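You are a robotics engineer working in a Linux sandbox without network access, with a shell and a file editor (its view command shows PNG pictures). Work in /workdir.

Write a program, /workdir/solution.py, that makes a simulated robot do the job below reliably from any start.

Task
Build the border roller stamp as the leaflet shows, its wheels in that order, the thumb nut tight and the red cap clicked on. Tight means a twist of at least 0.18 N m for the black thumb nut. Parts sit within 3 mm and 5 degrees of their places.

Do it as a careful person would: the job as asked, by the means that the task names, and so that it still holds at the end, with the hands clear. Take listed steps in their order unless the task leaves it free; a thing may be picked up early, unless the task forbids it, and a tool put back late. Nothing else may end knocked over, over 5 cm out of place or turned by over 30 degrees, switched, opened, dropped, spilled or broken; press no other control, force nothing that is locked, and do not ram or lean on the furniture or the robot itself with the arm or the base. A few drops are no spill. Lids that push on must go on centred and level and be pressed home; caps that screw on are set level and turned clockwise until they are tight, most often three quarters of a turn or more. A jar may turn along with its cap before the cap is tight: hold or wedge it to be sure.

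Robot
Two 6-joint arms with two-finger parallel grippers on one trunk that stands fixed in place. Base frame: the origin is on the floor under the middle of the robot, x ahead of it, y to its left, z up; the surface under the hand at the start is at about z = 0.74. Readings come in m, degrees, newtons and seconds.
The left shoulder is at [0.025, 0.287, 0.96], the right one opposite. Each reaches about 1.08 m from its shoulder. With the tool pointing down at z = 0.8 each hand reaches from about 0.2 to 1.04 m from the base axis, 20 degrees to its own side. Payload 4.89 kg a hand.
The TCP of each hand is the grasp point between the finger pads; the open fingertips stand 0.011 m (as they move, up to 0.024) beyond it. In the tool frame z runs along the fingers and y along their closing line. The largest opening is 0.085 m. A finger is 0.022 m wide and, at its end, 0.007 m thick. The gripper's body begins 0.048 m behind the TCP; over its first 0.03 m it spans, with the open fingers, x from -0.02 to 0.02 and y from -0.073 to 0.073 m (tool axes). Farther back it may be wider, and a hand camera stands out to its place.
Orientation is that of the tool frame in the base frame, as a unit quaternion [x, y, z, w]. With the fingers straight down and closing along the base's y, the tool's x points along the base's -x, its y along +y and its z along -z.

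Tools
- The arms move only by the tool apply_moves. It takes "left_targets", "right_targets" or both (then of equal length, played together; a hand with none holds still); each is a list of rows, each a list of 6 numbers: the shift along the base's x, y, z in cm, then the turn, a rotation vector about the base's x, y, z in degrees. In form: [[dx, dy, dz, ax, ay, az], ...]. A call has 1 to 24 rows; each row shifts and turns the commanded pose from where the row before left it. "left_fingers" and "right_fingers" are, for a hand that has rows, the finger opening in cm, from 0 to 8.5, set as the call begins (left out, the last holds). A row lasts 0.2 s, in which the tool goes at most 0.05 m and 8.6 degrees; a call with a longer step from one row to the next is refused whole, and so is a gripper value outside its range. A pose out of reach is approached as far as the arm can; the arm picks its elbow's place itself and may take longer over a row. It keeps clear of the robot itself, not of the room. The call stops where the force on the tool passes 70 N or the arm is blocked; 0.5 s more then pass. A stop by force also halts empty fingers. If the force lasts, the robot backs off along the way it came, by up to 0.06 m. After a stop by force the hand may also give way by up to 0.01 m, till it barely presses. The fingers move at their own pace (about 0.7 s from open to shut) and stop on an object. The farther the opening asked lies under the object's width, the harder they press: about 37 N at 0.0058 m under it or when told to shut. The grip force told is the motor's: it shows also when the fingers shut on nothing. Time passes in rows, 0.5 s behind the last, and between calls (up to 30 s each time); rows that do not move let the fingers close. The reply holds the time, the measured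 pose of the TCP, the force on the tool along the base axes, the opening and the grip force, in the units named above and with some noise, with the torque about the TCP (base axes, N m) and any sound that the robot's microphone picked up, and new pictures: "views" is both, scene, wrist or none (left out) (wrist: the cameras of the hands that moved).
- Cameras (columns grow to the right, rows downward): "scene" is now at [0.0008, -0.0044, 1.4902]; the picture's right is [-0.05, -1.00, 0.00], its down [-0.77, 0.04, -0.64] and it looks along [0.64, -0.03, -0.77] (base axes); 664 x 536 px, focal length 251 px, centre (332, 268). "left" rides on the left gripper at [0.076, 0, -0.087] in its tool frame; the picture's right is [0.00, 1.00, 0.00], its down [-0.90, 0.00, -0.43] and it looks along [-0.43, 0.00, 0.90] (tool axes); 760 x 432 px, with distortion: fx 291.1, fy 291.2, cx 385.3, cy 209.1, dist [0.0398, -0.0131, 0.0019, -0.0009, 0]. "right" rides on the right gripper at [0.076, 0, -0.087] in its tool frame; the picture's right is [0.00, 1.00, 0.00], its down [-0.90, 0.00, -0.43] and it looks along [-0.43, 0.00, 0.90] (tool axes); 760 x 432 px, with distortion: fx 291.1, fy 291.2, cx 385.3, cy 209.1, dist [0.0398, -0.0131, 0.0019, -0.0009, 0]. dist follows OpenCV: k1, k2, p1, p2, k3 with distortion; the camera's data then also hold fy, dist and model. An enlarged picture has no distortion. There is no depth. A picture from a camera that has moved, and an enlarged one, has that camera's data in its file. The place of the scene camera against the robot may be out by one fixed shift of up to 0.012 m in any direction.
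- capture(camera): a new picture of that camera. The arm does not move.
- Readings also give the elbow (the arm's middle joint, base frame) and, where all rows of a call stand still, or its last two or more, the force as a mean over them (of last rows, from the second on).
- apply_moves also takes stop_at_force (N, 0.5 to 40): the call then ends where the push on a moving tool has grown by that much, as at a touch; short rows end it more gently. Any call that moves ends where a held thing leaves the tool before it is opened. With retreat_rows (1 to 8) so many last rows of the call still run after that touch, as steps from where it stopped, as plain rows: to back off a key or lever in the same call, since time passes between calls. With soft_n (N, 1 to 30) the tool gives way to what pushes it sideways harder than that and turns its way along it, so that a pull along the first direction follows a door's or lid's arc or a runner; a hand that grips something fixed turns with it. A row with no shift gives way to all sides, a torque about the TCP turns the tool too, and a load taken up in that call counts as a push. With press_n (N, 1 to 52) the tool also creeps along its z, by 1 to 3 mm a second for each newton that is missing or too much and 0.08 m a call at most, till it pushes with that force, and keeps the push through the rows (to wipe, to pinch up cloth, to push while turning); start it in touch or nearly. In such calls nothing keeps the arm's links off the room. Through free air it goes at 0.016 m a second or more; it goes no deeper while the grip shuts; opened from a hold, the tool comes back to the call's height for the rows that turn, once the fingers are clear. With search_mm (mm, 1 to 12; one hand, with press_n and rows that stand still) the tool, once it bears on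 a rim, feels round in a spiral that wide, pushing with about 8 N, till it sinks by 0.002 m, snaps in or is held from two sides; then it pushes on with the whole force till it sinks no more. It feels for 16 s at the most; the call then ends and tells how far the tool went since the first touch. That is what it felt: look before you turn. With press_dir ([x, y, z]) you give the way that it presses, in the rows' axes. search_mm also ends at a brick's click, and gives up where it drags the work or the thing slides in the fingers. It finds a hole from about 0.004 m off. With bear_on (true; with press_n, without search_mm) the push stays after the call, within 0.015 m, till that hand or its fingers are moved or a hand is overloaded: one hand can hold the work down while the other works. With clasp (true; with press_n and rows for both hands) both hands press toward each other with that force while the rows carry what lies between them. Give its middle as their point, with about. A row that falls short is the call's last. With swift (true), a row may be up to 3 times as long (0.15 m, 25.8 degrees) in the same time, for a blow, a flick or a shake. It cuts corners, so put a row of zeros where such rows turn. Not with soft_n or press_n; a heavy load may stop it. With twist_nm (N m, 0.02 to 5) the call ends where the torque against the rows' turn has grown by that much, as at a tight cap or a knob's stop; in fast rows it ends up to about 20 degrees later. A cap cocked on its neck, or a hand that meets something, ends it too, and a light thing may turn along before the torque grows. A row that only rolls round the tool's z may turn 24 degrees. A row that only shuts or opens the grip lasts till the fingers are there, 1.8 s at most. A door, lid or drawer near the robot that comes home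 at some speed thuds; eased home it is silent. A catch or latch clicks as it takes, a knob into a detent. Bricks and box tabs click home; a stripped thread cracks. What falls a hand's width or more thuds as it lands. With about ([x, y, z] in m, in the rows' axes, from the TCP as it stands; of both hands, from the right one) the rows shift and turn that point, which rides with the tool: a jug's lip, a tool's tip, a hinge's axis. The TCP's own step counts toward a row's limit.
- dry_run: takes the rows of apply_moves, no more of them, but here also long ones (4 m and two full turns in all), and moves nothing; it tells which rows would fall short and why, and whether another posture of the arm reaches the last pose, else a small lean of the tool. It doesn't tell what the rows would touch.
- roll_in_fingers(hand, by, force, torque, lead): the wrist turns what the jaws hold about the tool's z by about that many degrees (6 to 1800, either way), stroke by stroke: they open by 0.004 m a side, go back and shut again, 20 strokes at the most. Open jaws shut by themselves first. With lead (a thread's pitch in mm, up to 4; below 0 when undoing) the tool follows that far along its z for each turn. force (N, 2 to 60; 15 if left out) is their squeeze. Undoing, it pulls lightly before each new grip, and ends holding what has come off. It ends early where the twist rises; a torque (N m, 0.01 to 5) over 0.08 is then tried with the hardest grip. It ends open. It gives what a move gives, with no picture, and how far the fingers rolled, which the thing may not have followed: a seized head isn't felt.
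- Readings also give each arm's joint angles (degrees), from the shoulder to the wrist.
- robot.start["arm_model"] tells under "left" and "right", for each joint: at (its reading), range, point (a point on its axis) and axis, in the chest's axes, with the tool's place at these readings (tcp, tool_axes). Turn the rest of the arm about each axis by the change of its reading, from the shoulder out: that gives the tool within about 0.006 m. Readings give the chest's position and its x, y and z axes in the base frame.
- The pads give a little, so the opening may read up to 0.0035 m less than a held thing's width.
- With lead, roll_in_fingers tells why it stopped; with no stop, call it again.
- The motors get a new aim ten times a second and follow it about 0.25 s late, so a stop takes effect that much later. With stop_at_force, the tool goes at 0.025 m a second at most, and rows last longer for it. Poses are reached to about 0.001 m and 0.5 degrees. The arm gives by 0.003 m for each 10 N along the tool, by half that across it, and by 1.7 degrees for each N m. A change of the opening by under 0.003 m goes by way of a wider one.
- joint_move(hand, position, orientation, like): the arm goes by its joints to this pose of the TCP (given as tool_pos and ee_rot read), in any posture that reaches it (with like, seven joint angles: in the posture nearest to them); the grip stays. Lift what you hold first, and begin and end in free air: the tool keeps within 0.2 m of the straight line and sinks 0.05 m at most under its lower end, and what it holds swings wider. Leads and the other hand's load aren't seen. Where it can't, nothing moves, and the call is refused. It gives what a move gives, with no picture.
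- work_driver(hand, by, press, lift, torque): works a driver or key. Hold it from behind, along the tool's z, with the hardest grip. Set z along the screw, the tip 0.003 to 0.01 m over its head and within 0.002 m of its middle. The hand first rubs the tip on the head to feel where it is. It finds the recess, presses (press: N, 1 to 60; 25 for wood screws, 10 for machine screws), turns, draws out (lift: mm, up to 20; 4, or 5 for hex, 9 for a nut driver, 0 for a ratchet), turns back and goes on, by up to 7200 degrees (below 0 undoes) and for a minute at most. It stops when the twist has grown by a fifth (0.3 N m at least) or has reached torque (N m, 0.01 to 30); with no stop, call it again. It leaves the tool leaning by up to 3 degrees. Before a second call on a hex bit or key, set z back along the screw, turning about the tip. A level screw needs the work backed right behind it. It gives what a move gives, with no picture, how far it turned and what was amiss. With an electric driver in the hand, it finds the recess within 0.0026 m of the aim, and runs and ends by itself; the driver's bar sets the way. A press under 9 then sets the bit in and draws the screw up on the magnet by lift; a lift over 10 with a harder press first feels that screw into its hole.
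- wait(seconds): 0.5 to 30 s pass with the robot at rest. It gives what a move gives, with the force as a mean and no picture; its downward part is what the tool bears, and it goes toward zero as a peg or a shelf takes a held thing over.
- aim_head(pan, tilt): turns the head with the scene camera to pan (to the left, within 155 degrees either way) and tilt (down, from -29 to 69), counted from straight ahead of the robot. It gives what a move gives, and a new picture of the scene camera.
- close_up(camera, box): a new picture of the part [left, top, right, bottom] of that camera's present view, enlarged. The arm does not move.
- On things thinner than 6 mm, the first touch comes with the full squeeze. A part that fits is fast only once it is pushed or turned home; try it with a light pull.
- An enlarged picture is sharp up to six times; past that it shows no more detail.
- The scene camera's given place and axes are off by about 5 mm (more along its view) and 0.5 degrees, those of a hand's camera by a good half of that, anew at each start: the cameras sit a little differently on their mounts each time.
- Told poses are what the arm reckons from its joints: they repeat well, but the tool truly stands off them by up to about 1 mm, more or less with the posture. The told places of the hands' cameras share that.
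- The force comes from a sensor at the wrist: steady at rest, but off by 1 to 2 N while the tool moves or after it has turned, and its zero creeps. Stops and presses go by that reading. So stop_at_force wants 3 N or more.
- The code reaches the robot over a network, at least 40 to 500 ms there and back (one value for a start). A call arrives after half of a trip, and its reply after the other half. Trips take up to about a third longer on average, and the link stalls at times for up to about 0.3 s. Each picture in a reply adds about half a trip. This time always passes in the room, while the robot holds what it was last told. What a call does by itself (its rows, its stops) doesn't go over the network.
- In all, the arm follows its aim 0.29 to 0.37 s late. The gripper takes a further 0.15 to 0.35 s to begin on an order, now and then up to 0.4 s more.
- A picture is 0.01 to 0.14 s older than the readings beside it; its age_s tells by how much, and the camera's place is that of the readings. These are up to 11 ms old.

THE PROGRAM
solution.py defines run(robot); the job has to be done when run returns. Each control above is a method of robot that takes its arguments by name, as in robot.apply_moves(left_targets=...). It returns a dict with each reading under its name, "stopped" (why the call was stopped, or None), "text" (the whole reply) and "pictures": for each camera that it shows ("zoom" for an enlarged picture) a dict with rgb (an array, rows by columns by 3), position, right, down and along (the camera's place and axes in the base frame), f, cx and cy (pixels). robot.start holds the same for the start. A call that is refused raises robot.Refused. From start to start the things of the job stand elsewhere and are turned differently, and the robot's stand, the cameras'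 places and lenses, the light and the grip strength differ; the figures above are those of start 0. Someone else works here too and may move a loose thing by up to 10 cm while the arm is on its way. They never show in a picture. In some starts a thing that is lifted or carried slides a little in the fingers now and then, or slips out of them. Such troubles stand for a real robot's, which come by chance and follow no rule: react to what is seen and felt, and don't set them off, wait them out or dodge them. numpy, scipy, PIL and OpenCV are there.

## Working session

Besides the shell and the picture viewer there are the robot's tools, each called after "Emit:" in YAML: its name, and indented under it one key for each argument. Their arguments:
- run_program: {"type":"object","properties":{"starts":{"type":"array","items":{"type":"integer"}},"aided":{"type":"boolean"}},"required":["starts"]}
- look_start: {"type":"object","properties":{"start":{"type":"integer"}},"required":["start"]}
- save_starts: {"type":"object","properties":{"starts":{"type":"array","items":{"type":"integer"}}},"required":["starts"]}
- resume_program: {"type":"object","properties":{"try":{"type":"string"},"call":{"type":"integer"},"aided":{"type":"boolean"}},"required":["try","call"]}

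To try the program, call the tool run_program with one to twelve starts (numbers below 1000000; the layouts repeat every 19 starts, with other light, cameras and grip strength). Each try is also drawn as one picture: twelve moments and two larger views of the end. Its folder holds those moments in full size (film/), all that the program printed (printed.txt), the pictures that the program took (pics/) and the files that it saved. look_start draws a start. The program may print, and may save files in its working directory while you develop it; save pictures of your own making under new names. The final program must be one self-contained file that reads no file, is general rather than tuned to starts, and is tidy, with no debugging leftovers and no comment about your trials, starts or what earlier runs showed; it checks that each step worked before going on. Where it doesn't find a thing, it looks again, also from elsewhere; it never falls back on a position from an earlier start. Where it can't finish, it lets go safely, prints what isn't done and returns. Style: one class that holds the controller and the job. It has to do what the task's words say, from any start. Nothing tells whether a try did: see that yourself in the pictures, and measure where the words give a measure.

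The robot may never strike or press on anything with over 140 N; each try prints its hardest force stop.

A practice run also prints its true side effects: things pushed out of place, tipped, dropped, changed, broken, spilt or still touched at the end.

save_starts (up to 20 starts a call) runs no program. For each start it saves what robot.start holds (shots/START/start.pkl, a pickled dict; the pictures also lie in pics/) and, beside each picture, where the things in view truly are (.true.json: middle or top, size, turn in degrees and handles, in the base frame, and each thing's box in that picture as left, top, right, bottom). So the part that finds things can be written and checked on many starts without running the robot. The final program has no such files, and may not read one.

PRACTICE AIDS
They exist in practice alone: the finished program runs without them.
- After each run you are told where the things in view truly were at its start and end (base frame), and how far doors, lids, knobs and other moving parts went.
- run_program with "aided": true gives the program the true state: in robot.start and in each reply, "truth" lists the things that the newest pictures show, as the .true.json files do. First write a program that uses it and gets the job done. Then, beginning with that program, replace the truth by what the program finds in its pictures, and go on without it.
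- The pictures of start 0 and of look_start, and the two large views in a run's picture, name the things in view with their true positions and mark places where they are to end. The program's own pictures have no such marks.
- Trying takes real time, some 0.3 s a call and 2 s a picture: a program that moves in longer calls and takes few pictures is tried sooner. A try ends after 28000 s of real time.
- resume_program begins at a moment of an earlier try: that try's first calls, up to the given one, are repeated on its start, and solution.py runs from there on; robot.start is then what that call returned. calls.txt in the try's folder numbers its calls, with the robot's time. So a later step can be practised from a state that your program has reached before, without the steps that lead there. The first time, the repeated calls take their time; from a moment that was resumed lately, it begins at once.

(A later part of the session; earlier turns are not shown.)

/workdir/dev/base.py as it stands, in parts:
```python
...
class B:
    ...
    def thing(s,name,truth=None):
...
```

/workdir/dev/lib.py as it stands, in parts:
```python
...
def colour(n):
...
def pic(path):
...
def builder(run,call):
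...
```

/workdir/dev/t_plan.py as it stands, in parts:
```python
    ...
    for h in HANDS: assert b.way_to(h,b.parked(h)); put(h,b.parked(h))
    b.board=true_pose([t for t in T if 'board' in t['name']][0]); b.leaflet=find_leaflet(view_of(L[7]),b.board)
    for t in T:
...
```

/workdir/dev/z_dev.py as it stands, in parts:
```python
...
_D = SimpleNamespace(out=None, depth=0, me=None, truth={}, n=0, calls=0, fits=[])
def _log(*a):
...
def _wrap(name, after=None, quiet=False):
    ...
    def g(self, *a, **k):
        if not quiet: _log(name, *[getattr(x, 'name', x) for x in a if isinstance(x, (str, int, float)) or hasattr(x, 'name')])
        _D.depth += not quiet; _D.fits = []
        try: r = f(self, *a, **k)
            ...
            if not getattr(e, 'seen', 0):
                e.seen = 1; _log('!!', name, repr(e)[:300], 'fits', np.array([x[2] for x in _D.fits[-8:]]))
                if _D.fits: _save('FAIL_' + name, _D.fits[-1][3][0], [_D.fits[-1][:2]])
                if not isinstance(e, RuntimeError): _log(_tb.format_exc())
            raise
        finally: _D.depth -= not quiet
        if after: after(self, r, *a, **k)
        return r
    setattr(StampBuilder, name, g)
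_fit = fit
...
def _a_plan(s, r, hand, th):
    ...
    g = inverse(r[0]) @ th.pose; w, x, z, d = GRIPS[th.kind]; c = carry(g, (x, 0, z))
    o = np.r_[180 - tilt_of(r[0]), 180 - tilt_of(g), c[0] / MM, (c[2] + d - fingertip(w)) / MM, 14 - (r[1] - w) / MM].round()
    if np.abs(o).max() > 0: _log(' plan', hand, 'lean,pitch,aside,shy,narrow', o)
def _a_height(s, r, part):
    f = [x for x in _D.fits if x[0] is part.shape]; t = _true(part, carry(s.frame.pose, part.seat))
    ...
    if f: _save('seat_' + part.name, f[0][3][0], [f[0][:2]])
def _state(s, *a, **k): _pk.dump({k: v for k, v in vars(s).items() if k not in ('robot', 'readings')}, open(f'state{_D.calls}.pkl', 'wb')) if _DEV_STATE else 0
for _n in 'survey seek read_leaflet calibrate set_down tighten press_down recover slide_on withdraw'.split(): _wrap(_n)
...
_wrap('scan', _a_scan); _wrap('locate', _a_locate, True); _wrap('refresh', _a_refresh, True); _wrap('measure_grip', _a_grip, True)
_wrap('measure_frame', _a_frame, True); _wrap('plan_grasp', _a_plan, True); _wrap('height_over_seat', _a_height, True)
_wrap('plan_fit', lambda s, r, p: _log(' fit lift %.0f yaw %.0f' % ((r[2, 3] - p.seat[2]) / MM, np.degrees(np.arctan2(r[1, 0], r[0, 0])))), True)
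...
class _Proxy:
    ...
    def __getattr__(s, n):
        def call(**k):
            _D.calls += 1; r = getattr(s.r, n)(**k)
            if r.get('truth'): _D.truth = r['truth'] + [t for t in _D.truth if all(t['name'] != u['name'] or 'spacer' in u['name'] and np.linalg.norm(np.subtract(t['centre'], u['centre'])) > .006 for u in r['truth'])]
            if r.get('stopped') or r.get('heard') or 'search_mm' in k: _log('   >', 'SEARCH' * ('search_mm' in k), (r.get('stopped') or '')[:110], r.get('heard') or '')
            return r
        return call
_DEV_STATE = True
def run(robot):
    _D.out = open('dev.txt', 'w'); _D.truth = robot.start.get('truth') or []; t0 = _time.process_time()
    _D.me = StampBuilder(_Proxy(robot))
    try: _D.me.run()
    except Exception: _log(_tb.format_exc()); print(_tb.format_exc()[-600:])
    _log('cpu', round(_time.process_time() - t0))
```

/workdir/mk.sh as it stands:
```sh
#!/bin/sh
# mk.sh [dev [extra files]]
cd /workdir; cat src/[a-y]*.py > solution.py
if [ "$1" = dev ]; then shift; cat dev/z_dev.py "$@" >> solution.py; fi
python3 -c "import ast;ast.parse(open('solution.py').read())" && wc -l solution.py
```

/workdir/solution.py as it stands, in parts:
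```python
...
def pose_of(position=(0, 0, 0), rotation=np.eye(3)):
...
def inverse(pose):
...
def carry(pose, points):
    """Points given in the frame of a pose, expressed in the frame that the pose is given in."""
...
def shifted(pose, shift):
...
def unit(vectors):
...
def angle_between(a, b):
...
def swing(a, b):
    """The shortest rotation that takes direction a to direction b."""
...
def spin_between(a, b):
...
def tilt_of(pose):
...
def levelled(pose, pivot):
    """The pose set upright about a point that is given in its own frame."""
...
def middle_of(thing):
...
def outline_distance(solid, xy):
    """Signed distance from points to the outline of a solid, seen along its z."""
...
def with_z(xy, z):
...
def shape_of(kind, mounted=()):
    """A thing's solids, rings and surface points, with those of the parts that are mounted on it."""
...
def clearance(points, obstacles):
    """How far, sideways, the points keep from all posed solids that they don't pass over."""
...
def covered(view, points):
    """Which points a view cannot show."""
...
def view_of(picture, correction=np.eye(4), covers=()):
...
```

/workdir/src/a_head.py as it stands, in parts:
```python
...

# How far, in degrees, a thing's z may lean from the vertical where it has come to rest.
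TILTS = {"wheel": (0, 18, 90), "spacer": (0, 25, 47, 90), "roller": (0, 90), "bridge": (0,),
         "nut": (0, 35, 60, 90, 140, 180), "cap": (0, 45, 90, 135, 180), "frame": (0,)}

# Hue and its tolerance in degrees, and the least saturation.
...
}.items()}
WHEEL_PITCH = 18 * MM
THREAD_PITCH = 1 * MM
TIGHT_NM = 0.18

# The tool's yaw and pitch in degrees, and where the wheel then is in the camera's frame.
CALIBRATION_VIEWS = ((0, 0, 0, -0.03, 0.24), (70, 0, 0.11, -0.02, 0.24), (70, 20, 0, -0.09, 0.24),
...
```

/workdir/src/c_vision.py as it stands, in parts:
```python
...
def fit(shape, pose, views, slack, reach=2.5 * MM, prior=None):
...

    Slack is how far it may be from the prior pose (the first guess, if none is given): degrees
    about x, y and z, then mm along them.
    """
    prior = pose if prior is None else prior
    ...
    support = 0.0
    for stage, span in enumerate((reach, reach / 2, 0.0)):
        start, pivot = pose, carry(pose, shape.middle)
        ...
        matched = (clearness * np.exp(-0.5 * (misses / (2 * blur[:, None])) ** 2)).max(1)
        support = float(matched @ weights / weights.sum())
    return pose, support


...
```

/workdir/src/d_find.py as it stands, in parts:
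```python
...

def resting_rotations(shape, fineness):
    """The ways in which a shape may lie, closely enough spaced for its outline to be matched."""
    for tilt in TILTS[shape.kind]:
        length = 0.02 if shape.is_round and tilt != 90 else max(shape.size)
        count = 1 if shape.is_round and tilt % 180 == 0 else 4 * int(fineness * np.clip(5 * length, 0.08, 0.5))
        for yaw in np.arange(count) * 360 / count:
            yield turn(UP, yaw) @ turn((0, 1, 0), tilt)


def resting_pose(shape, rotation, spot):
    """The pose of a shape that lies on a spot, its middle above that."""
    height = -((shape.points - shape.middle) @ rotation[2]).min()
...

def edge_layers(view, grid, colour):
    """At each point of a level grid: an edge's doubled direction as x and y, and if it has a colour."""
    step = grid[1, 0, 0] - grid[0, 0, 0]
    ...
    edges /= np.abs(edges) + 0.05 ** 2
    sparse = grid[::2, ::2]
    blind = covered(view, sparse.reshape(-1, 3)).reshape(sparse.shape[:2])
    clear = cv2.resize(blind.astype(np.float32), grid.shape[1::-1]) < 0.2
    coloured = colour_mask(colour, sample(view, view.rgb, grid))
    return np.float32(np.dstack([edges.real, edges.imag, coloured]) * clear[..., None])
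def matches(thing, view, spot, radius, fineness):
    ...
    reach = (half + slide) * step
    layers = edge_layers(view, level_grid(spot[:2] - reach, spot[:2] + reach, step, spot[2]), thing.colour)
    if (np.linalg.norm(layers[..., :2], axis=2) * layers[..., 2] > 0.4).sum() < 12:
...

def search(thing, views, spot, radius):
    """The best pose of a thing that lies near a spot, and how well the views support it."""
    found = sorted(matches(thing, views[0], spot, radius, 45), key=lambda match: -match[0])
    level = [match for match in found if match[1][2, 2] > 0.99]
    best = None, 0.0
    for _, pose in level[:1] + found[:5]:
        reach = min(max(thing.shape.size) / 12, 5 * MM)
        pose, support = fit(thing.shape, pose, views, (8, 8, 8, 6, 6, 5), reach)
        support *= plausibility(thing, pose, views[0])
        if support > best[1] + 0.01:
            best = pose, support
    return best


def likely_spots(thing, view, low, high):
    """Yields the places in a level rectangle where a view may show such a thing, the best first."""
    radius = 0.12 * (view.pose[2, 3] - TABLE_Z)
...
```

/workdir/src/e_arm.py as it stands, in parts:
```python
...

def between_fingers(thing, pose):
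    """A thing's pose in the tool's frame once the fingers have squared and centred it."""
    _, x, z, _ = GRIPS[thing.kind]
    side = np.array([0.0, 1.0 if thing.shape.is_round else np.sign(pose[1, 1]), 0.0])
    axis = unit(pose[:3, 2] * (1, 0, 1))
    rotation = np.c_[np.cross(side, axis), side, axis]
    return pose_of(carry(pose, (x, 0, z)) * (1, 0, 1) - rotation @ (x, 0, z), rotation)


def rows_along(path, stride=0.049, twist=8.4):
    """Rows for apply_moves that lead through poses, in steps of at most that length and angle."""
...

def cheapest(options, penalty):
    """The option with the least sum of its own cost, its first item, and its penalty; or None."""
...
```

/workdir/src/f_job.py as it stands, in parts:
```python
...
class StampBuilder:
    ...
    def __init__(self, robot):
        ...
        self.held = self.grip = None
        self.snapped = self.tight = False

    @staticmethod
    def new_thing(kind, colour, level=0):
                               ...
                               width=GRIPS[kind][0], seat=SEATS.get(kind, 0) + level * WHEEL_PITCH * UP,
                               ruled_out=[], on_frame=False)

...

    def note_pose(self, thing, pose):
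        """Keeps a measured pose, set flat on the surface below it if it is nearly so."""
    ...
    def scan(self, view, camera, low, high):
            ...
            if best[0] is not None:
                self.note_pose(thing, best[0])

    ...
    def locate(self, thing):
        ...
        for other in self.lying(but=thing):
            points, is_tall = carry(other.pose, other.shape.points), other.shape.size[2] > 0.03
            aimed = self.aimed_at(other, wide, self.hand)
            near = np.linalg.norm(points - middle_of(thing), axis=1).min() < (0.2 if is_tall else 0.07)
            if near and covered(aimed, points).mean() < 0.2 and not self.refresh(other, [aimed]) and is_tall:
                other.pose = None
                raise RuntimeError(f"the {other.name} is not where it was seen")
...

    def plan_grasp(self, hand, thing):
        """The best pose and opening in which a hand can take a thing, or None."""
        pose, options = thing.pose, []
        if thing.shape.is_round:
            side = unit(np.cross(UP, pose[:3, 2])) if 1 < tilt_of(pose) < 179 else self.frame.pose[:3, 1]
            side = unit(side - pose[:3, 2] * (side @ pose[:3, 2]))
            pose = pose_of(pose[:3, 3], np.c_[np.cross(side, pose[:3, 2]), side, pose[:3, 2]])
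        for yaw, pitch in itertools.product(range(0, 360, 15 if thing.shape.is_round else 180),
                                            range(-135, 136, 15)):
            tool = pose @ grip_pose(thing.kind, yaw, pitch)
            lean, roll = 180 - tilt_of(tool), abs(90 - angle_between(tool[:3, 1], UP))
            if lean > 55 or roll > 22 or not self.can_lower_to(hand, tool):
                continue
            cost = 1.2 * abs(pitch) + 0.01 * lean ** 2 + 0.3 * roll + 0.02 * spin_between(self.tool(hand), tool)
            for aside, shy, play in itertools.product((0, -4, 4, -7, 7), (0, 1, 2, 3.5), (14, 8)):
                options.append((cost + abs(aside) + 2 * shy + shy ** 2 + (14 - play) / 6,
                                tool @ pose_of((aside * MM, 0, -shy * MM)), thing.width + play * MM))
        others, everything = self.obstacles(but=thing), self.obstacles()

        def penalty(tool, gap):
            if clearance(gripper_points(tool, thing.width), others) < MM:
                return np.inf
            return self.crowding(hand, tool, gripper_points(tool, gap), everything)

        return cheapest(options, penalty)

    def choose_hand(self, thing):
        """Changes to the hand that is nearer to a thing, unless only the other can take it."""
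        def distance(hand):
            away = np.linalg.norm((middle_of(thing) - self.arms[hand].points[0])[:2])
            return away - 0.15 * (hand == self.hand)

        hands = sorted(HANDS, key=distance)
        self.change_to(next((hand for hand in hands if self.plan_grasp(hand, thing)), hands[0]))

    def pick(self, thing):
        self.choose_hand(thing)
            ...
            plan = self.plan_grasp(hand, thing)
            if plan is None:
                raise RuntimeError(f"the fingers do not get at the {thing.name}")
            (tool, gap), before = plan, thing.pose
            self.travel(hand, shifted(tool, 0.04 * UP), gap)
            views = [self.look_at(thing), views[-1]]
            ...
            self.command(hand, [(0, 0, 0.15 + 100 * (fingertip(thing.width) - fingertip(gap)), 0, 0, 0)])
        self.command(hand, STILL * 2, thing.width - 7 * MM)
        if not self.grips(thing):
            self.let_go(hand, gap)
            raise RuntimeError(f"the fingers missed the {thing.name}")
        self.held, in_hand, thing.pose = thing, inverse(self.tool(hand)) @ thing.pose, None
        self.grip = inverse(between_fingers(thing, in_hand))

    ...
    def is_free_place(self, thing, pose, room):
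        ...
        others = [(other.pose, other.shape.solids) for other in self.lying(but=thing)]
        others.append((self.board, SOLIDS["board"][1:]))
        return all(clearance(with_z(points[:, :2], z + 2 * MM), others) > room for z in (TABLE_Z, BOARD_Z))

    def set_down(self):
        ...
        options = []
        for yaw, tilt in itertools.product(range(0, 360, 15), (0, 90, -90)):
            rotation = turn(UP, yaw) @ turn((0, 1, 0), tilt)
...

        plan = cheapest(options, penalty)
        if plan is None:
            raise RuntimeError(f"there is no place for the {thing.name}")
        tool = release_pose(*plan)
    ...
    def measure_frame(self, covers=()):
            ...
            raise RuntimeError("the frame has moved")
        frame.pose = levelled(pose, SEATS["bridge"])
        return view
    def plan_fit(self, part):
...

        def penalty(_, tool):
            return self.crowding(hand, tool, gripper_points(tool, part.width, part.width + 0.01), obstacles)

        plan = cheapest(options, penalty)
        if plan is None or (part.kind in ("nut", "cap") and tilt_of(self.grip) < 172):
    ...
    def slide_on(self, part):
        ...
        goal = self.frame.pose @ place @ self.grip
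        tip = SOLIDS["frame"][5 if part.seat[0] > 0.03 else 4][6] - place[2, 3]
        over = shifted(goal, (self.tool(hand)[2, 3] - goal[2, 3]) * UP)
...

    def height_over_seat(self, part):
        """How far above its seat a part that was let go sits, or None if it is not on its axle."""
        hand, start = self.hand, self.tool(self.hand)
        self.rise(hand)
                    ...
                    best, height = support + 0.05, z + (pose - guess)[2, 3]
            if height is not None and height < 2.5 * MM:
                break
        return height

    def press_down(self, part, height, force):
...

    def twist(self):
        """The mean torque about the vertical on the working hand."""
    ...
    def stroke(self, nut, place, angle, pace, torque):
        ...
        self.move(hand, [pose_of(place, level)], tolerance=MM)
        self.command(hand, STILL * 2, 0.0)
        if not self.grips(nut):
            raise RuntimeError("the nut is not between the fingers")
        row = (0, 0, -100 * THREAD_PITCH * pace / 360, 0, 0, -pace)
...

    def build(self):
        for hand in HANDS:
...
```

View /workdir/pics/m.png

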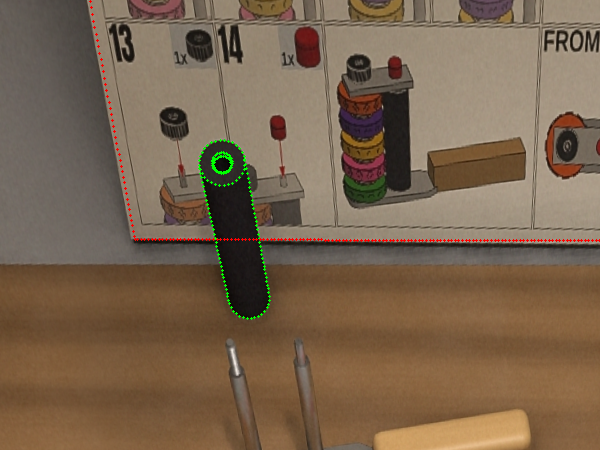

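```bash
cd /workdir; cat > dev/ed.py <<'E'
def sub(f,*pairs):
    p='/workdir/'+f; s=open(p).read()
    for a,b in zip(pairs[::2],pairs[1::2]):
        assert s.count(a)==1,(s.count(a),a); s=s.replace(a,b)
    open(p,'w').write(s)
def redef(f,name,text):
    import re
    p='/workdir/'+f; s=open(p).read()
    m=re.search(r'^( *)def %s\(.*?\n(?=\n+\1?\S|\Z)'%name,s,re.S|re.M); assert m,name
    open(p,'w').write(s[:m.start()]+text.strip('\n')+'\n'+s[m.end():])
E
python3 - <<'E'
import sys; sys.path.insert(0,'dev')
from ed import *
sub('src/a_head.py','''# How far, in degrees, a thing's z may lean from the vertical where it has come to rest.
TILTS = {"wheel": (0, 18, 90), "spacer": (0, 25, 47, 90), "roller": (0, 90), "bridge": (0,),
         "nut": (0, 35, 60, 90, 140, 180), "cap": (0, 45, 90, 135, 180), "frame": (0,)}
''','''# How far, in degrees, a thing may be turned about its y or else its x where it has come to rest.
TILTS = {"wheel": (0, 18, 45, 90), "spacer": (0, 25, 47, 90), "roller": (0, 90), "bridge": (0, 12),
         "nut": (0, 35, 60, 90, 140, 180), "cap": (0, 45, 90, 135, 180), "frame": (0,)}
ROLLS = {"bridge": (20, 50, 90), "frame": (-15, 15)}
''')
sub('src/c_vision.py','''        support = float(matched @ weights / weights.sum())
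''','''        spread = (normals.T * weights) @ normals / weights.sum() + 0.1 * np.eye(3)
        shares = weights * (normals * np.linalg.solve(spread, normals.T).T).sum(1)
        support = float(matched @ shares / shares.sum())
''','''    about x, y and z, then mm along them.
''','''    about x, y and z, then mm along them. In the share, edges of rare directions count for more.
''','for stage, span in enumerate((reach, reach / 2, 0.0)):','for span in (reach, reach / 2, 0.0):')
redef('src/d_find.py','resting_rotations','''
def resting_rotations(shape, fineness):
    """The ways in which a shape may lie, closely enough spaced for its outline to be matched."""
    leans = [turn((0, 1, 0), tilt) for tilt in TILTS[shape.kind]]
    for lean in leans + [turn((1, 0, 0), roll) for roll in ROLLS.get(shape.kind, ())]:
        upright = abs(lean[2, 2])
        length = 0.02 if shape.is_round and upright > 0.01 else max(shape.size)
        count = 1 if shape.is_round and upright > 0.99 else 4 * int(fineness * np.clip(5 * length, 0.08, 0.5))
        for yaw in np.arange(count) * 360 / count:
            yield turn(UP, yaw) @ lean
''')
sub('src/d_find.py','def edge_layers(view, grid, colour):','def edge_layers(view, grid, thing):',
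'''an edge's doubled direction as x and y, and if it has a colour."""''','''an edge's doubled direction as x and y, and the thing's colour."""''',
'''    sparse = grid[::2, ::2]
''','''    sparse = on_level(view, grid[::2, ::2], grid[0, 0, 2] + max(0.0, thing.shape.size[2] - 0.014))
''','coloured = colour_mask(colour, sample','coloured = colour_mask(thing.colour, sample','step, spot[2]), thing.colour)','step, spot[2]), thing)')
redef('src/d_find.py','search','''
def search(thing, views, spot, radius):
    """The best pose of a thing that lies near a spot, and how well the views support it."""
    found = [pose for _, pose in sorted(matches(thing, views[0], spot, radius, 45), key=lambda match: -match[0])]
    level = [pose for pose in found if pose[2, 2] > 0.99]
    reach = min(max(thing.shape.size) / 12, 5 * MM)
    best = None, 0.0
    for pose, lean in [(pose, 0.3) for pose in level[:1]] + [(pose, 8) for pose in level[:1] + found[:5]]:
        pose, support = fit(thing.shape, pose, views, (lean, lean, 8, 6, 6, 5), reach)
        if support > 0.4:
            pose, support = fit(thing.shape, pose, views, (lean, lean, 3, 3, 3, 3), reach / 2)
        support *= plausibility(thing, pose, views[0])
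        if support > best[1] + 0.01:
            best = pose, support
    return best
''')
E
cd dev; export OMP_NUM_THREADS=1; (python3 t_hand.py 0 1 2 3 > /tmp/a.txt 2>&1 &); python3 t_hand.py 4 5 6 7; sleep 5; cat /tmp/a.txt; python3 /tmp/t2.py | cut -c1-60 | head -4
```

```text
5 white spacer ring 0.92 [ 0.02 -0.63  1.68] 51/48
6 purple stamp wheel 0.87 [ 0.26 -0.09  0.8 ] 12/12
6 orange stamp wheel 0.92 [ 1.2  -0.62 -3.8 ] 19/19
7 green stamp wheel 0.92 [ 1.24 -0.44 -1.96] 14/15
7 pink stamp wheel 0.82 [-0.12 -0.31  0.8 ] 13/13
7 white spacer ring 0.87 [-0.31 -0.44  1.76] 42/43
wheel 20 [ 0.81  0.2  -3.8   0.02  0.34] [0.85 0.42 0.73 0.15 0.38] [0.92 1.35 1.56 1.38 0.54]
spacer 16 [0.87 0.22 0.87 0.09 0.29] [0.9  0.61 1.8  0.1  0.32] [0.92 0.95 2.54 2.75 0.35]
roller 4 [0.85 0.44 0.34 0.11 0.25] [0.89 0.52 1.85 0.21 0.26] [0.9  0.65 1.95 0.27 0.26]
frame 8 [ 0.75  0.16 -1.89  0.12  2.34] [ 0.8   0.66 -0.22  0.18  2.51] [0.89 1.78 0.41 0.31 2.64]
bridge 4 [ 0.86  0.25 -0.74  0.03  0.81] [ 0.87  0.61 -0.14  0.05  0.84] [0.88 1.17 0.31 0.1  0.89]
nut 4 [ 0.88  0.21 -0.6   0.01  0.38] [0.9  0.62 0.73 0.02 0.4 ] [0.93 0.99 0.95 0.06 0.41]
cap 4 [ 0.91  0.59 -2.91  0.03  0.3 ] [ 0.92  0.91 -1.57  0.03  0.32] [ 0.94  1.11 -0.63  0.07  0.39]
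0 purple stamp wheel 0.87 [0.41 0.45 1.06] 15/15
0 roller stamp frame 0.81 [ 1.16  0.76 -2.36] 4/4
0 roller stamp frame 0.90 [ 0.24 -0.14 -1.29] 4/4
1 black thumb nut 0.87 [ 0.47  0.2  -0.03] 90/90
3 green stamp wheel 0.93 [-0.63  0.08 -3.87] 18/20
3 white spacer ring 0.90 [-1.15  0.3   2.11] 43/43
wheel 20 [ 0.75  0.09 -3.87  0.01  0.36] [0.84 0.87 0.45 0.07 0.38] [0.93 1.71 2.12 2.24 0.7 ]
roller 4 [ 0.87  0.12 -0.05  0.09  0.24] [0.89 0.78 1.57 0.17 0.25] [0.89 1.65 2.35 0.21 0.26]
nut 4 [ 0.87  0.23 -0.6   0.01  0.38] [0.91 0.38 0.   0.2  0.4 ] [0.92 0.74 0.29 2.03 0.42]
frame 8 [ 0.68  0.17 -2.36  0.06  2.26] [ 0.81  0.54 -1.24  0.19  2.41] [0.9  2.53 0.12 0.38 2.67]
spacer 16 [0.86 0.15 0.81 0.07 0.3 ] [0.89 0.6  1.57 0.1  0.31] [0.92 1.61 2.11 1.31 0.35]
bridge 4 [ 0.86  0.14 -0.68  0.03  0.82] [ 0.87  0.42 -0.4   0.06  0.86] [ 0.88  0.62 -0.08  0.5   0.88]
cap 4 [ 0.9   0.21 -2.01  0.02  0.29] [ 0.95  0.83 -0.58  0.95  0.3 ] [0.96 1.14 0.85 2.9  0.33]
[0.75 0.16] 0.910906524874398 (np.float64(0.1144857399884004
[0.78 0.17] 0.9177426101891816 (np.float64(1.214618655875720
[0.76 0.58] 0.44233894697022297 (np.float64(84.8455490495553
[0.69 0.55] 0.3905677520730083 (np.float64(87.38862866593824
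```

```bash
cd /workdir; python3 - <<'E'
import sys; sys.path.insert(0,'dev')
from ed import *
J='src/f_job.py'
sub('src/a_head.py','''WHEEL_PITCH = 18 * MM
''','''# The heights of a part's foot on the frame at which it meets its stud, and is past all that may catch it.
ENTRIES = {kind: np.array(heights) * MM for kind, heights in {
    "wheel": (106.2, 82), "spacer": (106.2, 82), "roller": (100.2, 82),
    "bridge": (106.2, 92), "nut": (106.2, 99.3), "cap": (100.2, 95.3),
}.items()}
WHEEL_PITCH = 18 * MM
''','TIGHT_NM = 0.18\n','TIGHT_NM = 0.18\nPATIENCE_S = 1800\n')
redef('src/e_arm.py','grip_pose','''
def grip_width(kind, yaw):
    return 2 * SOLIDS[kind][0, 2] if kind == "bridge" and yaw % 180 else GRIPS[kind][0]


def grip_pose(kind, yaw, pitch):
    """The tool's pose in the frame of a thing that it grips."""
    _, x, z, depth = GRIPS[kind]
    rotation = turn(UP, yaw) @ turn((0, 1, 0), pitch) @ FINGERS_DOWN
    return pose_of((x, 0, z), rotation) @ pose_of((0, 0, depth - fingertip(grip_width(kind, yaw))))
''')
redef('src/e_arm.py','between_fingers','''
def between_fingers(thing, pose):
    """A thing's pose in the tool's frame once the fingers have squared and centred it."""
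    _, x, z, _ = GRIPS[thing.kind]
    closing, axis = np.array([0.0, 1.0, 0.0]), unit(pose[:3, 2] * (1, 0, 1))
    rotations = [np.c_[np.cross(closing, axis), closing, axis] @ turn(UP, yaw)
                 for yaw in ((0,) if thing.shape.is_round else (0, 90, 180, 270))]
    rotation = max(rotations, key=lambda rotation: rotation[:, 0] @ pose[:3, 0])
    return pose_of(carry(pose, (x, 0, z)) * (1, 0, 1) - rotation @ (x, 0, z), rotation)
''')
sub('src/e_arm.py','''def cheapest(''','''def screw_rows(angle, pace):
    """Rows for apply_moves that turn clockwise and follow the nut's thread down."""
    return [(0, 0, -100 * THREAD_PITCH * pace / 360, 0, 0, -pace)] * round(angle / pace)


def cheapest(''')
redef(J,'note_pose','''
    def note_pose(self, thing, pose, doubt=4.5 * MM):
        """Keeps a measured pose, set flat on the surface below it if it is nearly so."""
        if tilt_of(pose) < np.clip(np.degrees(2.5 * MM / max(thing.shape.size)), 1.2, 7):
            pose = levelled(pose, thing.shape.middle)
        points = carry(inverse(self.board) @ pose, thing.shape.points)
        outside = [outline_distance(solid, points[:, :2]) for solid in SOLIDS["board"]]
        levels = [solid[6] for solid, distances in zip(SOLIDS["board"], outside) if distances.min() < 3 * MM]
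        levels += [0.0] if outside[0].max() > -3 * MM else []
        drop = min(np.array(levels) - points[:, 2].min(), key=abs)
        thing.pose = shifted(pose, drop * UP) if drop > -doubt else pose
''')
sub(J,'self.note_pose(thing, best[0])','self.note_pose(thing, best[0], doubt=0.015)')
redef(J,'plan_grasp','''
    def plan_grasp(self, hand, thing):
        """The best pose in which a hand can take a thing, its width there and the opening; or None."""
        pose, depth, options = thing.pose, GRIPS[thing.kind][3], []
        if thing.shape.is_round:
            side = unit(np.cross(UP, pose[:3, 2])) if 1 < tilt_of(pose) < 179 else self.board[:3, 1]
            side = unit(side - pose[:3, 2] * (side @ pose[:3, 2]))
            pose = pose_of(pose[:3, 3], np.c_[np.cross(side, pose[:3, 2]), side, pose[:3, 2]])
        yaws = range(0, 360, {"frame": 180, "bridge": 90}.get(thing.kind, 15))
        for yaw, pitch in itertools.product(yaws, range(-135, 136, 15)):
            tool, width = pose @ grip_pose(thing.kind, yaw, pitch), grip_width(thing.kind, yaw)
            lean, roll = 180 - tilt_of(tool), abs(90 - angle_between(tool[:3, 1], UP))
            if lean > 55 or roll > 22 or not self.can_lower_to(hand, tool):
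                continue
            cost = (1.2 * abs(pitch) + 40 * (abs(pitch) > 50) + 0.01 * lean ** 2 + 0.3 * roll
                    + 0.02 * spin_between(self.tool(hand), tool) + 400 * width)
            for aside, shy, play in itertools.product((0, -4, 4, -7, 7), (0, 0.3, 0.6, 0.9), (14, 8)):
                options.append((cost + abs(aside) + 6 * shy + 12 * shy ** 2 + (14 - play) / 6,
                                tool @ pose_of((aside * MM, 0, -shy * depth)), width, width + play * MM))
        others, everything = self.obstacles(but=thing), self.obstacles()

        def penalty(tool, width, gap):
            if clearance(gripper_points(tool, width), others) < MM:
                return np.inf
            return self.crowding(hand, tool, gripper_points(tool, gap), everything)

        return cheapest(options, penalty)
''')
redef(J,'choose_hand','''
    def choose_hand(self, thing):
        """Changes to the hand nearer to a thing, unless it can't take it or has failed twice."""
        def distance(hand):
            away = np.linalg.norm((middle_of(thing) - self.arms[hand].points[0])[:2])
            return away + (hand == self.hand) * (1.0 if self.failures in (2, 5) else -0.15)

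        hands = sorted(HANDS, key=distance)
        self.change_to(next((hand for hand in hands if self.plan_grasp(hand, thing)), hands[0]))
''')
sub(J,'(tool, gap), before = plan, thing.pose','(tool, thing.width, gap), before = plan, thing.pose',
'''        self.snapped = self.tight = False
''','''        self.snapped = self.tight = False
        self.failures = 0
''','''        self.command(hand, STILL * 2, thing.width - 7 * MM)
        if not self.grips(thing):
''','''        self.command(hand, STILL * 2, 0.0)
        if not self.grips(thing):
''','''            if plan is None:
                raise RuntimeError(f"the fingers do not get at the {thing.name}")
''','''            if plan is None:
                thing.pose = None if self.failures > 1 else thing.pose
                raise RuntimeError(f"the fingers do not get at the {thing.name}")
''',
'''        others.append((self.board, SOLIDS["board"][1:]))
''','''        others.append((self.board, SOLIDS["board"][1:]))
        tall = [(other.pose, other.shape.solids) for other in self.lying(but=thing) if other.is_tall]
''','''        return all(clearance(with_z(points[:, :2], z + 2 * MM), others) > room for z in (TABLE_Z, BOARD_Z))
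''','''        return all(clearance(with_z(points[:, :2], z + 2 * MM), obstacles) > least
                   for z in (TABLE_Z, BOARD_Z) for obstacles, least in ((others, room), (tall, 2 * room)))
''','ruled_out=[], on_frame=False)','is_tall=kind in ("frame", "roller"), ruled_out=[], on_frame=False)',
'for yaw, tilt in itertools.product(range(0, 360, 15), (0, 90, -90)):','for yaw, tilt in itertools.product(range(0, 360, 15), (0, 90, -90) if thing.shape.is_round else (0,)):',
'''            points, is_tall = carry(other.pose, other.shape.points), other.shape.size[2] > 0.03
            aimed = self.aimed_at(other, wide, self.hand)
            near = np.linalg.norm(points - middle_of(thing), axis=1).min() < (0.2 if is_tall else 0.07)
            if near and covered(aimed, points).mean() < 0.2 and not self.refresh(other, [aimed]) and is_tall:
''','''            points, aimed = carry(other.pose, other.shape.points), self.aimed_at(other, wide, self.hand)
            near = np.linalg.norm(points - middle_of(thing), axis=1).min() < (0.2 if other.is_tall else 0.07)
            missing = near and covered(aimed, points).mean() < 0.2 and not self.refresh(other, [aimed])
            if missing and other.is_tall:
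''','frame.pose = levelled(pose, SEATS["bridge"])','self.note_pose(frame, levelled(pose, SEATS["bridge"]))',
'''        def penalty(_, tool):
            return self.crowding(''','''        def penalty(_, tool):
            if not self.free_posture(hand, shifted(self.lookout(tool), 0.04 * UP)):
                return np.inf
            return self.crowding(''',
'''        plan = cheapest(options, penalty)
        if plan is None or (part.kind in ("nut", "cap") and tilt_of(self.grip) < 172):
''','''        straight = tilt_of(self.grip) > (172 if part.kind in ("nut", "cap") else 160)
        plan = cheapest(options, penalty) if straight else None
        if plan is None:
''')
s=open(J).read(); a=s.index('        tip = SOLIDS["frame"][5 if'); b=s.index('    def height_over_seat')
s=s[:a]+'''        tip, past = ENTRIES[part.kind] - place[2, 3]
        over = shifted(goal, (self.tool(hand)[2, 3] - goal[2, 3]) * UP)
        self.move(hand, [over, over, shifted(goal, (tip + 4 * MM) * UP)], tolerance=0.7 * MM, stride=0.02)
        for searches in itertools.count():
            if self.lower(hand, goal[2, 3] + past, 1.5 * MM, 4) < 2.2 * MM:
                break
            if searches == 2:
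                raise RuntimeError(f"the {part.name} does not go on")
            self.command(hand, STILL * 3, press_n=6, search_mm=3, press_dir=[0, 0, -1])
        if part.kind != "nut":
            self.lower(hand, goal[2, 3] + MM, force=4)

'''+s[b:]
a=s.index('    def twist(self)'); b=s.index('    def build(self)')
s=s[:a]+'''    def round_nut(self, nut, lift=0.0):
        """The working hand's pose, upright and turned as it is, with the fingertips beside the nut."""
        rotation = self.tool(self.hand)[:3, :3]
        place = nut.seat + (5.5 * MM + fingertip(nut.width) + lift) * UP
        return pose_of(carry(self.frame.pose, place), swing(rotation[:, 2], -UP) @ rotation)

    def take_nut(self, nut, angle, gap):
        """Opens the hand, turns it back far enough for a clockwise stroke, and shuts it on the nut."""
        hand = self.hand
        self.let_go(hand, nut.width + 0.01)
        back = max(0.0, angle + 10 - self.readings[f"{hand} joints allow a turn about the tool's z of"][0])
        count = int(back / 23) + 1
        self.command(hand, [(0, 0, 0, 0, 0, back / count)] * count)
        self.move(hand, [self.round_nut(nut)], tolerance=MM)
        self.command(hand, STILL * 2, gap)
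        if abs(self.gap(hand) - nut.width) > 4.5 * MM:
            raise RuntimeError("the nut is not between the fingers")

    def resists(self, nut, angle):
        """Turns the nut slowly with the hardest grip; if it resists as a tight one does, a little more."""
        self.take_nut(nut, angle + 24, 0.0)
        stopped = self.command(self.hand, screw_rows(angle, 3), twist_nm=TIGHT_NM)
        if stopped:
            self.command(self.hand, screw_rows(20, 2) + screw_rows(2, 1))
        return bool(stopped)

    def run_nut_down(self, nut, height):
        """Spins the nut down with a light grip, and tries whether it is tight once it may be."""
        for stroke in range(1, 11):
            self.take_nut(nut, 320, nut.width - 4 * MM)
            self.command(self.hand, [(0, 0, -0.12, 0, 0, 0)] + screw_rows(320, 20))
            if stroke * THREAD_PITCH > min(height, 6.5 * MM) and self.resists(nut, 72) and self.resists(nut, 30):
                self.tight = True
                return
        raise RuntimeError("the nut does not get tight")

    def tighten(self, nut):
        """Turns the nut with one hand while the other holds the handle."""
        plans = [(hand, self.plan_hold(self.frame.pose, hand)) for hand in (self.hand, OTHER[self.hand])]
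        turner, hold = next((plan for plan in plans if plan[1] is not None), plans[0])
        if hold is None:
            self.prepare_frame()
            raise RuntimeError("the handle could not be held")
        holder, gap = OTHER[turner], self.frame.width + 0.014
        self.change_to(turner)
        height = self.height_over_seat(nut, 0.009)
        self.move(turner, [self.round_nut(nut, 0.026)], nut.width + 0.012, MM)
        if self.lower(turner, self.round_nut(nut)[2, 3]) > 3 * MM:
            raise RuntimeError("the fingers do not get round the nut")
        try:
            self.travel(holder, shifted(hold, 0.03 * UP), gap, tolerance=1.5 * MM)
            self.lower(holder, hold[2, 3])
            self.command(turner, STILL * 2, 0.0)
            self.command(holder, STILL * 2, 0.0)
            if not self.grips(self.frame, holder):
                raise RuntimeError("the fingers missed the handle")
            self.run_nut_down(nut, height)
        finally:
            self.let_go(turner, nut.width + 0.012)
            self.let_go(holder, gap)
            self.park(holder)

    # ------------------------------------------------------------------ the steps

    def install(self, part):
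        """Puts one part in its place on the frame, and checks that it sits there."""
        if not part.on_frame:
            self.snapped = False
            self.pick(part)
            self.slide_on(part)
            if part.kind == "cap":
                self.press(18)
            self.let_go(self.hand, part.width + 0.01)
            part.on_frame = True
        if part.kind == "nut" and not self.tight:
            self.tighten(part)
        height = self.height_over_seat(part, HOME)
        if height > HOME and part.kind == "nut":
            self.tight = False
        elif height > HOME or (part.kind == "cap" and not self.snapped):
            self.press_down(part, height, 28 if part.kind == "cap" else 8)
            height = self.height_over_seat(part, HOME)
        if height > HOME or (part.kind == "cap" and not self.snapped and self.failures < 2):
            raise RuntimeError(f"the {part.name} is not home")
        self.mounted.append(self.loose.pop(0))
        self.frame.shape = shape_of("frame", self.mounted)

    def recover(self, thing):
        """Gets back to empty hands, with a thing and everything tall known to be in sight."""
        self.rise(self.hand)
        frame_lost = self.frame.pose is None and self.held is not self.frame
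        needed = [other for other in [self.frame] + self.loose
                  if not other.on_frame and (other is thing or other.is_tall)]
        if self.held:
            if any(other.pose is None and other is not self.held for other in needed):
                self.survey()
            self.set_down()
        for other in needed:
            if other.pose is None:
                self.seek(other)
        if thing is not self.frame and (frame_lost or self.failures == 4):
            self.prepare_frame()

    def keep_trying(self, step, thing):
        for self.failures in itertools.count():
            try:
                if self.failures or any(other.pose is None for other in [self.frame] + self.loose):
                    self.recover(thing)
                return step()
            except (RuntimeError, self.robot.Refused) as trouble:
                if self.failures == 9 or self.readings["time_s"] > PATIENCE_S:
                    raise
                print(f"Trying again: {trouble}.")

'''+s[b:]
open(J,'w').write(s)
sub(J,'''    def height_over_seat(self, part):
        """How far above its seat a part that was let go sits, or None if it is not on its axle."""
''','''    def height_over_seat(self, part, expected):
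        """How far above its seat a part sits; looks from more sides if that is more than expected."""
''','''            if height is not None and height < 2.5 * MM:
                break
        return height
''','''            if height is not None and height < expected:
                break
        if height is None:
            part.on_frame = False
            raise RuntimeError(f"the {part.name} is not on its axle")
        return height
''')
sub('src/a_head.py','WHEEL_PITCH = 18 * MM\n','HOME = 2.5 * MM  # how far above its seat a part may sit\nWHEEL_PITCH = 18 * MM\n')

# dev appendix
Z='dev/z_dev.py'
sub(Z,"_D.depth += not quiet; _D.fits = []","_D.depth += not quiet; outer, _D.fits = _D.fits, []",
"        if after: after(self, r, *a, **k)\n","        if after: after(self, r, *a, **k)\n        _D.fits = (outer + _D.fits)[-60:]\n",
"                if not isinstance(e, RuntimeError): _log(_tb.format_exc())\n","                if not isinstance(e, RuntimeError): _log(_tb.format_exc())\n                _state(self)\n",
"{k: v for k, v in vars(s).items() if k not in ('robot', 'readings')}","{**{k: v for k, v in vars(s).items() if k not in ('robot', 'lenses')}, 'readings': {k: v for k, v in s.readings.items() if k != 'pictures'}}",
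"14 - (r[1] - w) / MM]","14 - (r[2] - w) / MM]",
"def _a_height(s, r, part):","def _a_height(s, r, part, *a):",
"            _D.calls += 1; r =","            if _time.time() - _D.t0 > _LIMIT * 60: raise KeyboardInterrupt\n            _D.calls += 1; r =",
"(r.get('stopped') or '')[:110]","(r.get('stopped') or '').replace('the force on the tool changed by as much as was asked', 'force').split('; the comm')[0][:110]",
"_DEV_STATE = True","_DEV_STATE = True; _LIMIT = 60","t0 = _time.process_time()","t0 = _time.process_time(); _D.t0 = _time.time()",
"    except Exception: _log(_tb","    except KeyboardInterrupt: print('DEV TIME LIMIT')\n    except Exception: _log(_tb",
"_log('cpu', round(_time.process_time() - t0))","_log('cpu', round(_time.process_time() - t0), 'real', round(_time.time() - _D.t0))",
"e.seen = 1; _log('!!', name, repr(e)[:300],","e.seen = 1; _log('!!', name, repr(e)[:300], self.gap(self.hand), self.readings[self.hand + '_grip_force'],")
s=open(Z).read()
import re
s=re.sub(r"_wrap\('twist'.*\n_wrap\('stroke'.*\n","""def _nut(s):
    T = {k: t for t in _D.truth for k in ('nut', 'frame') if k in t['name']}; h = s.hand; o = OTHER[h]; r = s.readings
    return (f"rel {(T['nut']['yaw'] - T['frame']['yaw']) % 360:.0f} fy {T['frame']['yaw']:.0f} {T['nut']['centre']}" if len(T) == 2 else '') + f" tcp {r[h + '_tool_pos']} lean {180 - tilt_of(s.tool(h)):.1f} F {r[h + '_ft_force']} T {r[h + '_ft_torque']} g {r[h + '_grip_force']} HF {r[o + '_ft_force']}"
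_wrap('command', lambda s, r, h, rows, *a, **k: _log(' turn %.0f' % np.sum(rows, 0)[5], k, _nut(s)) if s.loose and s.loose[0].kind == 'nut' and s.loose[0].on_frame and not np.any(np.array(rows)[:, :2]) and np.sum(rows, 0)[5] < 0 else 0, True)
""",s)
open(Z,'w').write(s)
E
cat > dev/x_nut.py <<'E'

_rnd = StampBuilder.run_nut_down
def _x(s, nut, height):
    try: _rnd(s, nut, height)
    except RuntimeError as e: _log('XX', e); s.tight = True
    h = s.hand
    def loosen(a=40):
        s.take_nut(nut, 0, 0.0); s.command(h, [(0, 0, 0, 0, 0, 8)] * (a // 8)); _log('X loosened', _nut(s)[:8])
    _log('X stair'); loosen(56)
    for thr in (0.1, 0.14, 0.18, 0.22, 0.26, 0.32, 0.4):
        s.take_nut(nut, 100, 0.0)
        if not s.command(h, screw_rows(72 if thr < .11 else 36, 1.5), twist_nm=thr): break
    _log('X slow'); s.take_nut(nut, 100, 0.0); s.command(h, screw_rows(60, 3) + screw_rows(2, 1))
    _log('X fast'); loosen(); s.take_nut(nut, 130, 0.0); s.command(h, screw_rows(100, 10) + [(0, 0, 0, 0, 0, -a) for a in (7, 5, 3, 2, 1, .5)])
    _log('X deep'); loosen(); s.take_nut(nut, 100, 0.0); s.let_go(h, .036); s.move(h, [s.round_nut(nut, -3.5 * MM)], tolerance=MM); s.command(h, STILL * 2, 0.0); s.command(h, screw_rows(88, 4) + screw_rows(2, 1))
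    _log('X top'); loosen(); s.take_nut(nut, 100, 0.0); s.let_go(h, .036); s.move(h, [s.round_nut(nut, 13 * MM)], tolerance=MM); s.command(h, STILL * 2, 0.018)
    s.lower(h, s.round_nut(nut, 5 * MM)[2, 3], 1.5 * MM); s.command(h, STILL * 8, press_n=45); s.command(h, screw_rows(88, 4) + screw_rows(2, 1), press_n=45); s.command(h, STILL * 8, press_n=1)
    s.move(h, [s.round_nut(nut, 13 * MM)], tolerance=MM); s.let_go(h, .036); s.move(h, [s.round_nut(nut)], tolerance=MM)
    _log('X roll'); loosen(); s.take_nut(nut, 130, 0.0)
    r = s.robot.roll_in_fingers(hand=h, by=120, torque=0.25, lead=1); s.readings.update(r)
    _log('X rolled', _nut(s), {k: v for k, v in r.items() if k not in s.robot.start and k != 'truth'})
    s.let_go(h, .036); _log('X end', _nut(s)[:8])
StampBuilder.run_nut_down = _x
E
./mk.sh dev dev/x_nut.py; grep -n "roll_in" dev/e4.py | cut -c1-200; cd dev; cat > /tmp/t3.py <<'E'
import sys; sys.path.insert(0,'/workdir/dev')
from lib import *
def last(run,n): return max(c for c in (int(f.split('state')[1][:-4]) for f in glob.glob(f'/workdir/runs/{run}/state*')) if c<=n)
for run,n,k,h,xy in (('009_start3',248,'roller','left',(.781,.098)),('009_start3',251,'roller','left',(.784,.115)),('009_start5',233,'bridge','right',(.838,-.285)),('009_start7',258,'bridge','right',(.73,-.28))):
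    b=builder(run,last(run,n)); th=[t for t in b.loose if t.kind==k][0]
    v=b.aimed_at(th,view_of(pic(f'/workdir/runs/{run}/pics/{n:03d}_zoom.png'),b.corrections[h]),h)
    p,q=search(th,[v],b.spot_under(np.array(xy)),.02); print(k,q,carry(p,th.shape.middle)*1000,tilt_of(p))
E
python3 /tmp/t3.py; sed -i 's/L\[7\]),b.board)/L[7]),b.board)/' t_plan.py; timeout 100 python3 t_plan.py 1; python3 -m pyflakes ../solution.py 2>&1 | head
```

```text
1717 solution.py
23:        r=b.upd(robot.roll_in_fingers(hand=h,by=720 if k==0 else 1440,lead=1.0,torque=0.08)); print(r['text']); tr()
1 [0.75 0.11 0.75] yaw -89 True [True, False] 0.8 [True, True]
    fra:0/0 whe:0/0 spa:30/0 (3s) whe:0/30 (2s) spa:0/0 whe:0/0 spa:0/0 (2s) whe:0/45 spa:0/0 whe:0/0 rol:0/30 bri:30/0 nut:-/0 cap:-/0 (7s)
python3.13: No module named pyflakesTraceback (most recent call last):
  File "/tmp/t3.py", line 6, in <module>
    v=b.aimed_at(th,view_of(pic(f'/workdir/runs/{run}/pics/{n:03d}_zoom.png'),b.corrections[h]),h)
                            ~~~^^^^^^^^^^^^^^^^^^^^^^^^^^^^^^^^^^^^^^^^^^^^^^
  File "/workdir/dev/lib.py", line 34, in pic
    d=json.load(open(path[:-4]+'.json')); d['rgb']=cv2.imread(path)[...,::-1].copy(); return d
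                ~~~~^^^^^^^^^^^^^^^^^^^
FileNotFoundError: [Errno 2] No such file or directory: '/workdir/runs/009_start3/pics/248_zoom.json'
```

```bash
cd /workdir; ls runs/009_start3/pics | grep -E "^2[45].*png" | tr '\n' ' '; ls runs/009_start5/pics | grep -E "^23.*png" | tr '\n' ' ';  ls runs/009_start7/pics | grep -E "^25.*png" | tr '\n' ' '; sed -n 247,255p runs/009_start3/calls.txt
```

```text
244_zoom.png 246_zoom.png 247_left.png 249_zoom.png 253_zoom.png 254_zoom.png 231_zoom.png 232_left.png 234_zoom.png 238_zoom.png 239_zoom.png 252_zoom.png 254_zoom.png 255_right.png 257_zoom.png 247 571.6 s apply_moves
248 571.7 s close_up
249 572.2 s capture
250 586.8 s apply_moves
251 586.9 s close_up
252 587.4 s capture
253 601.5 s apply_moves
254 601.6 s close_up
255 605.5 s apply_moves
```

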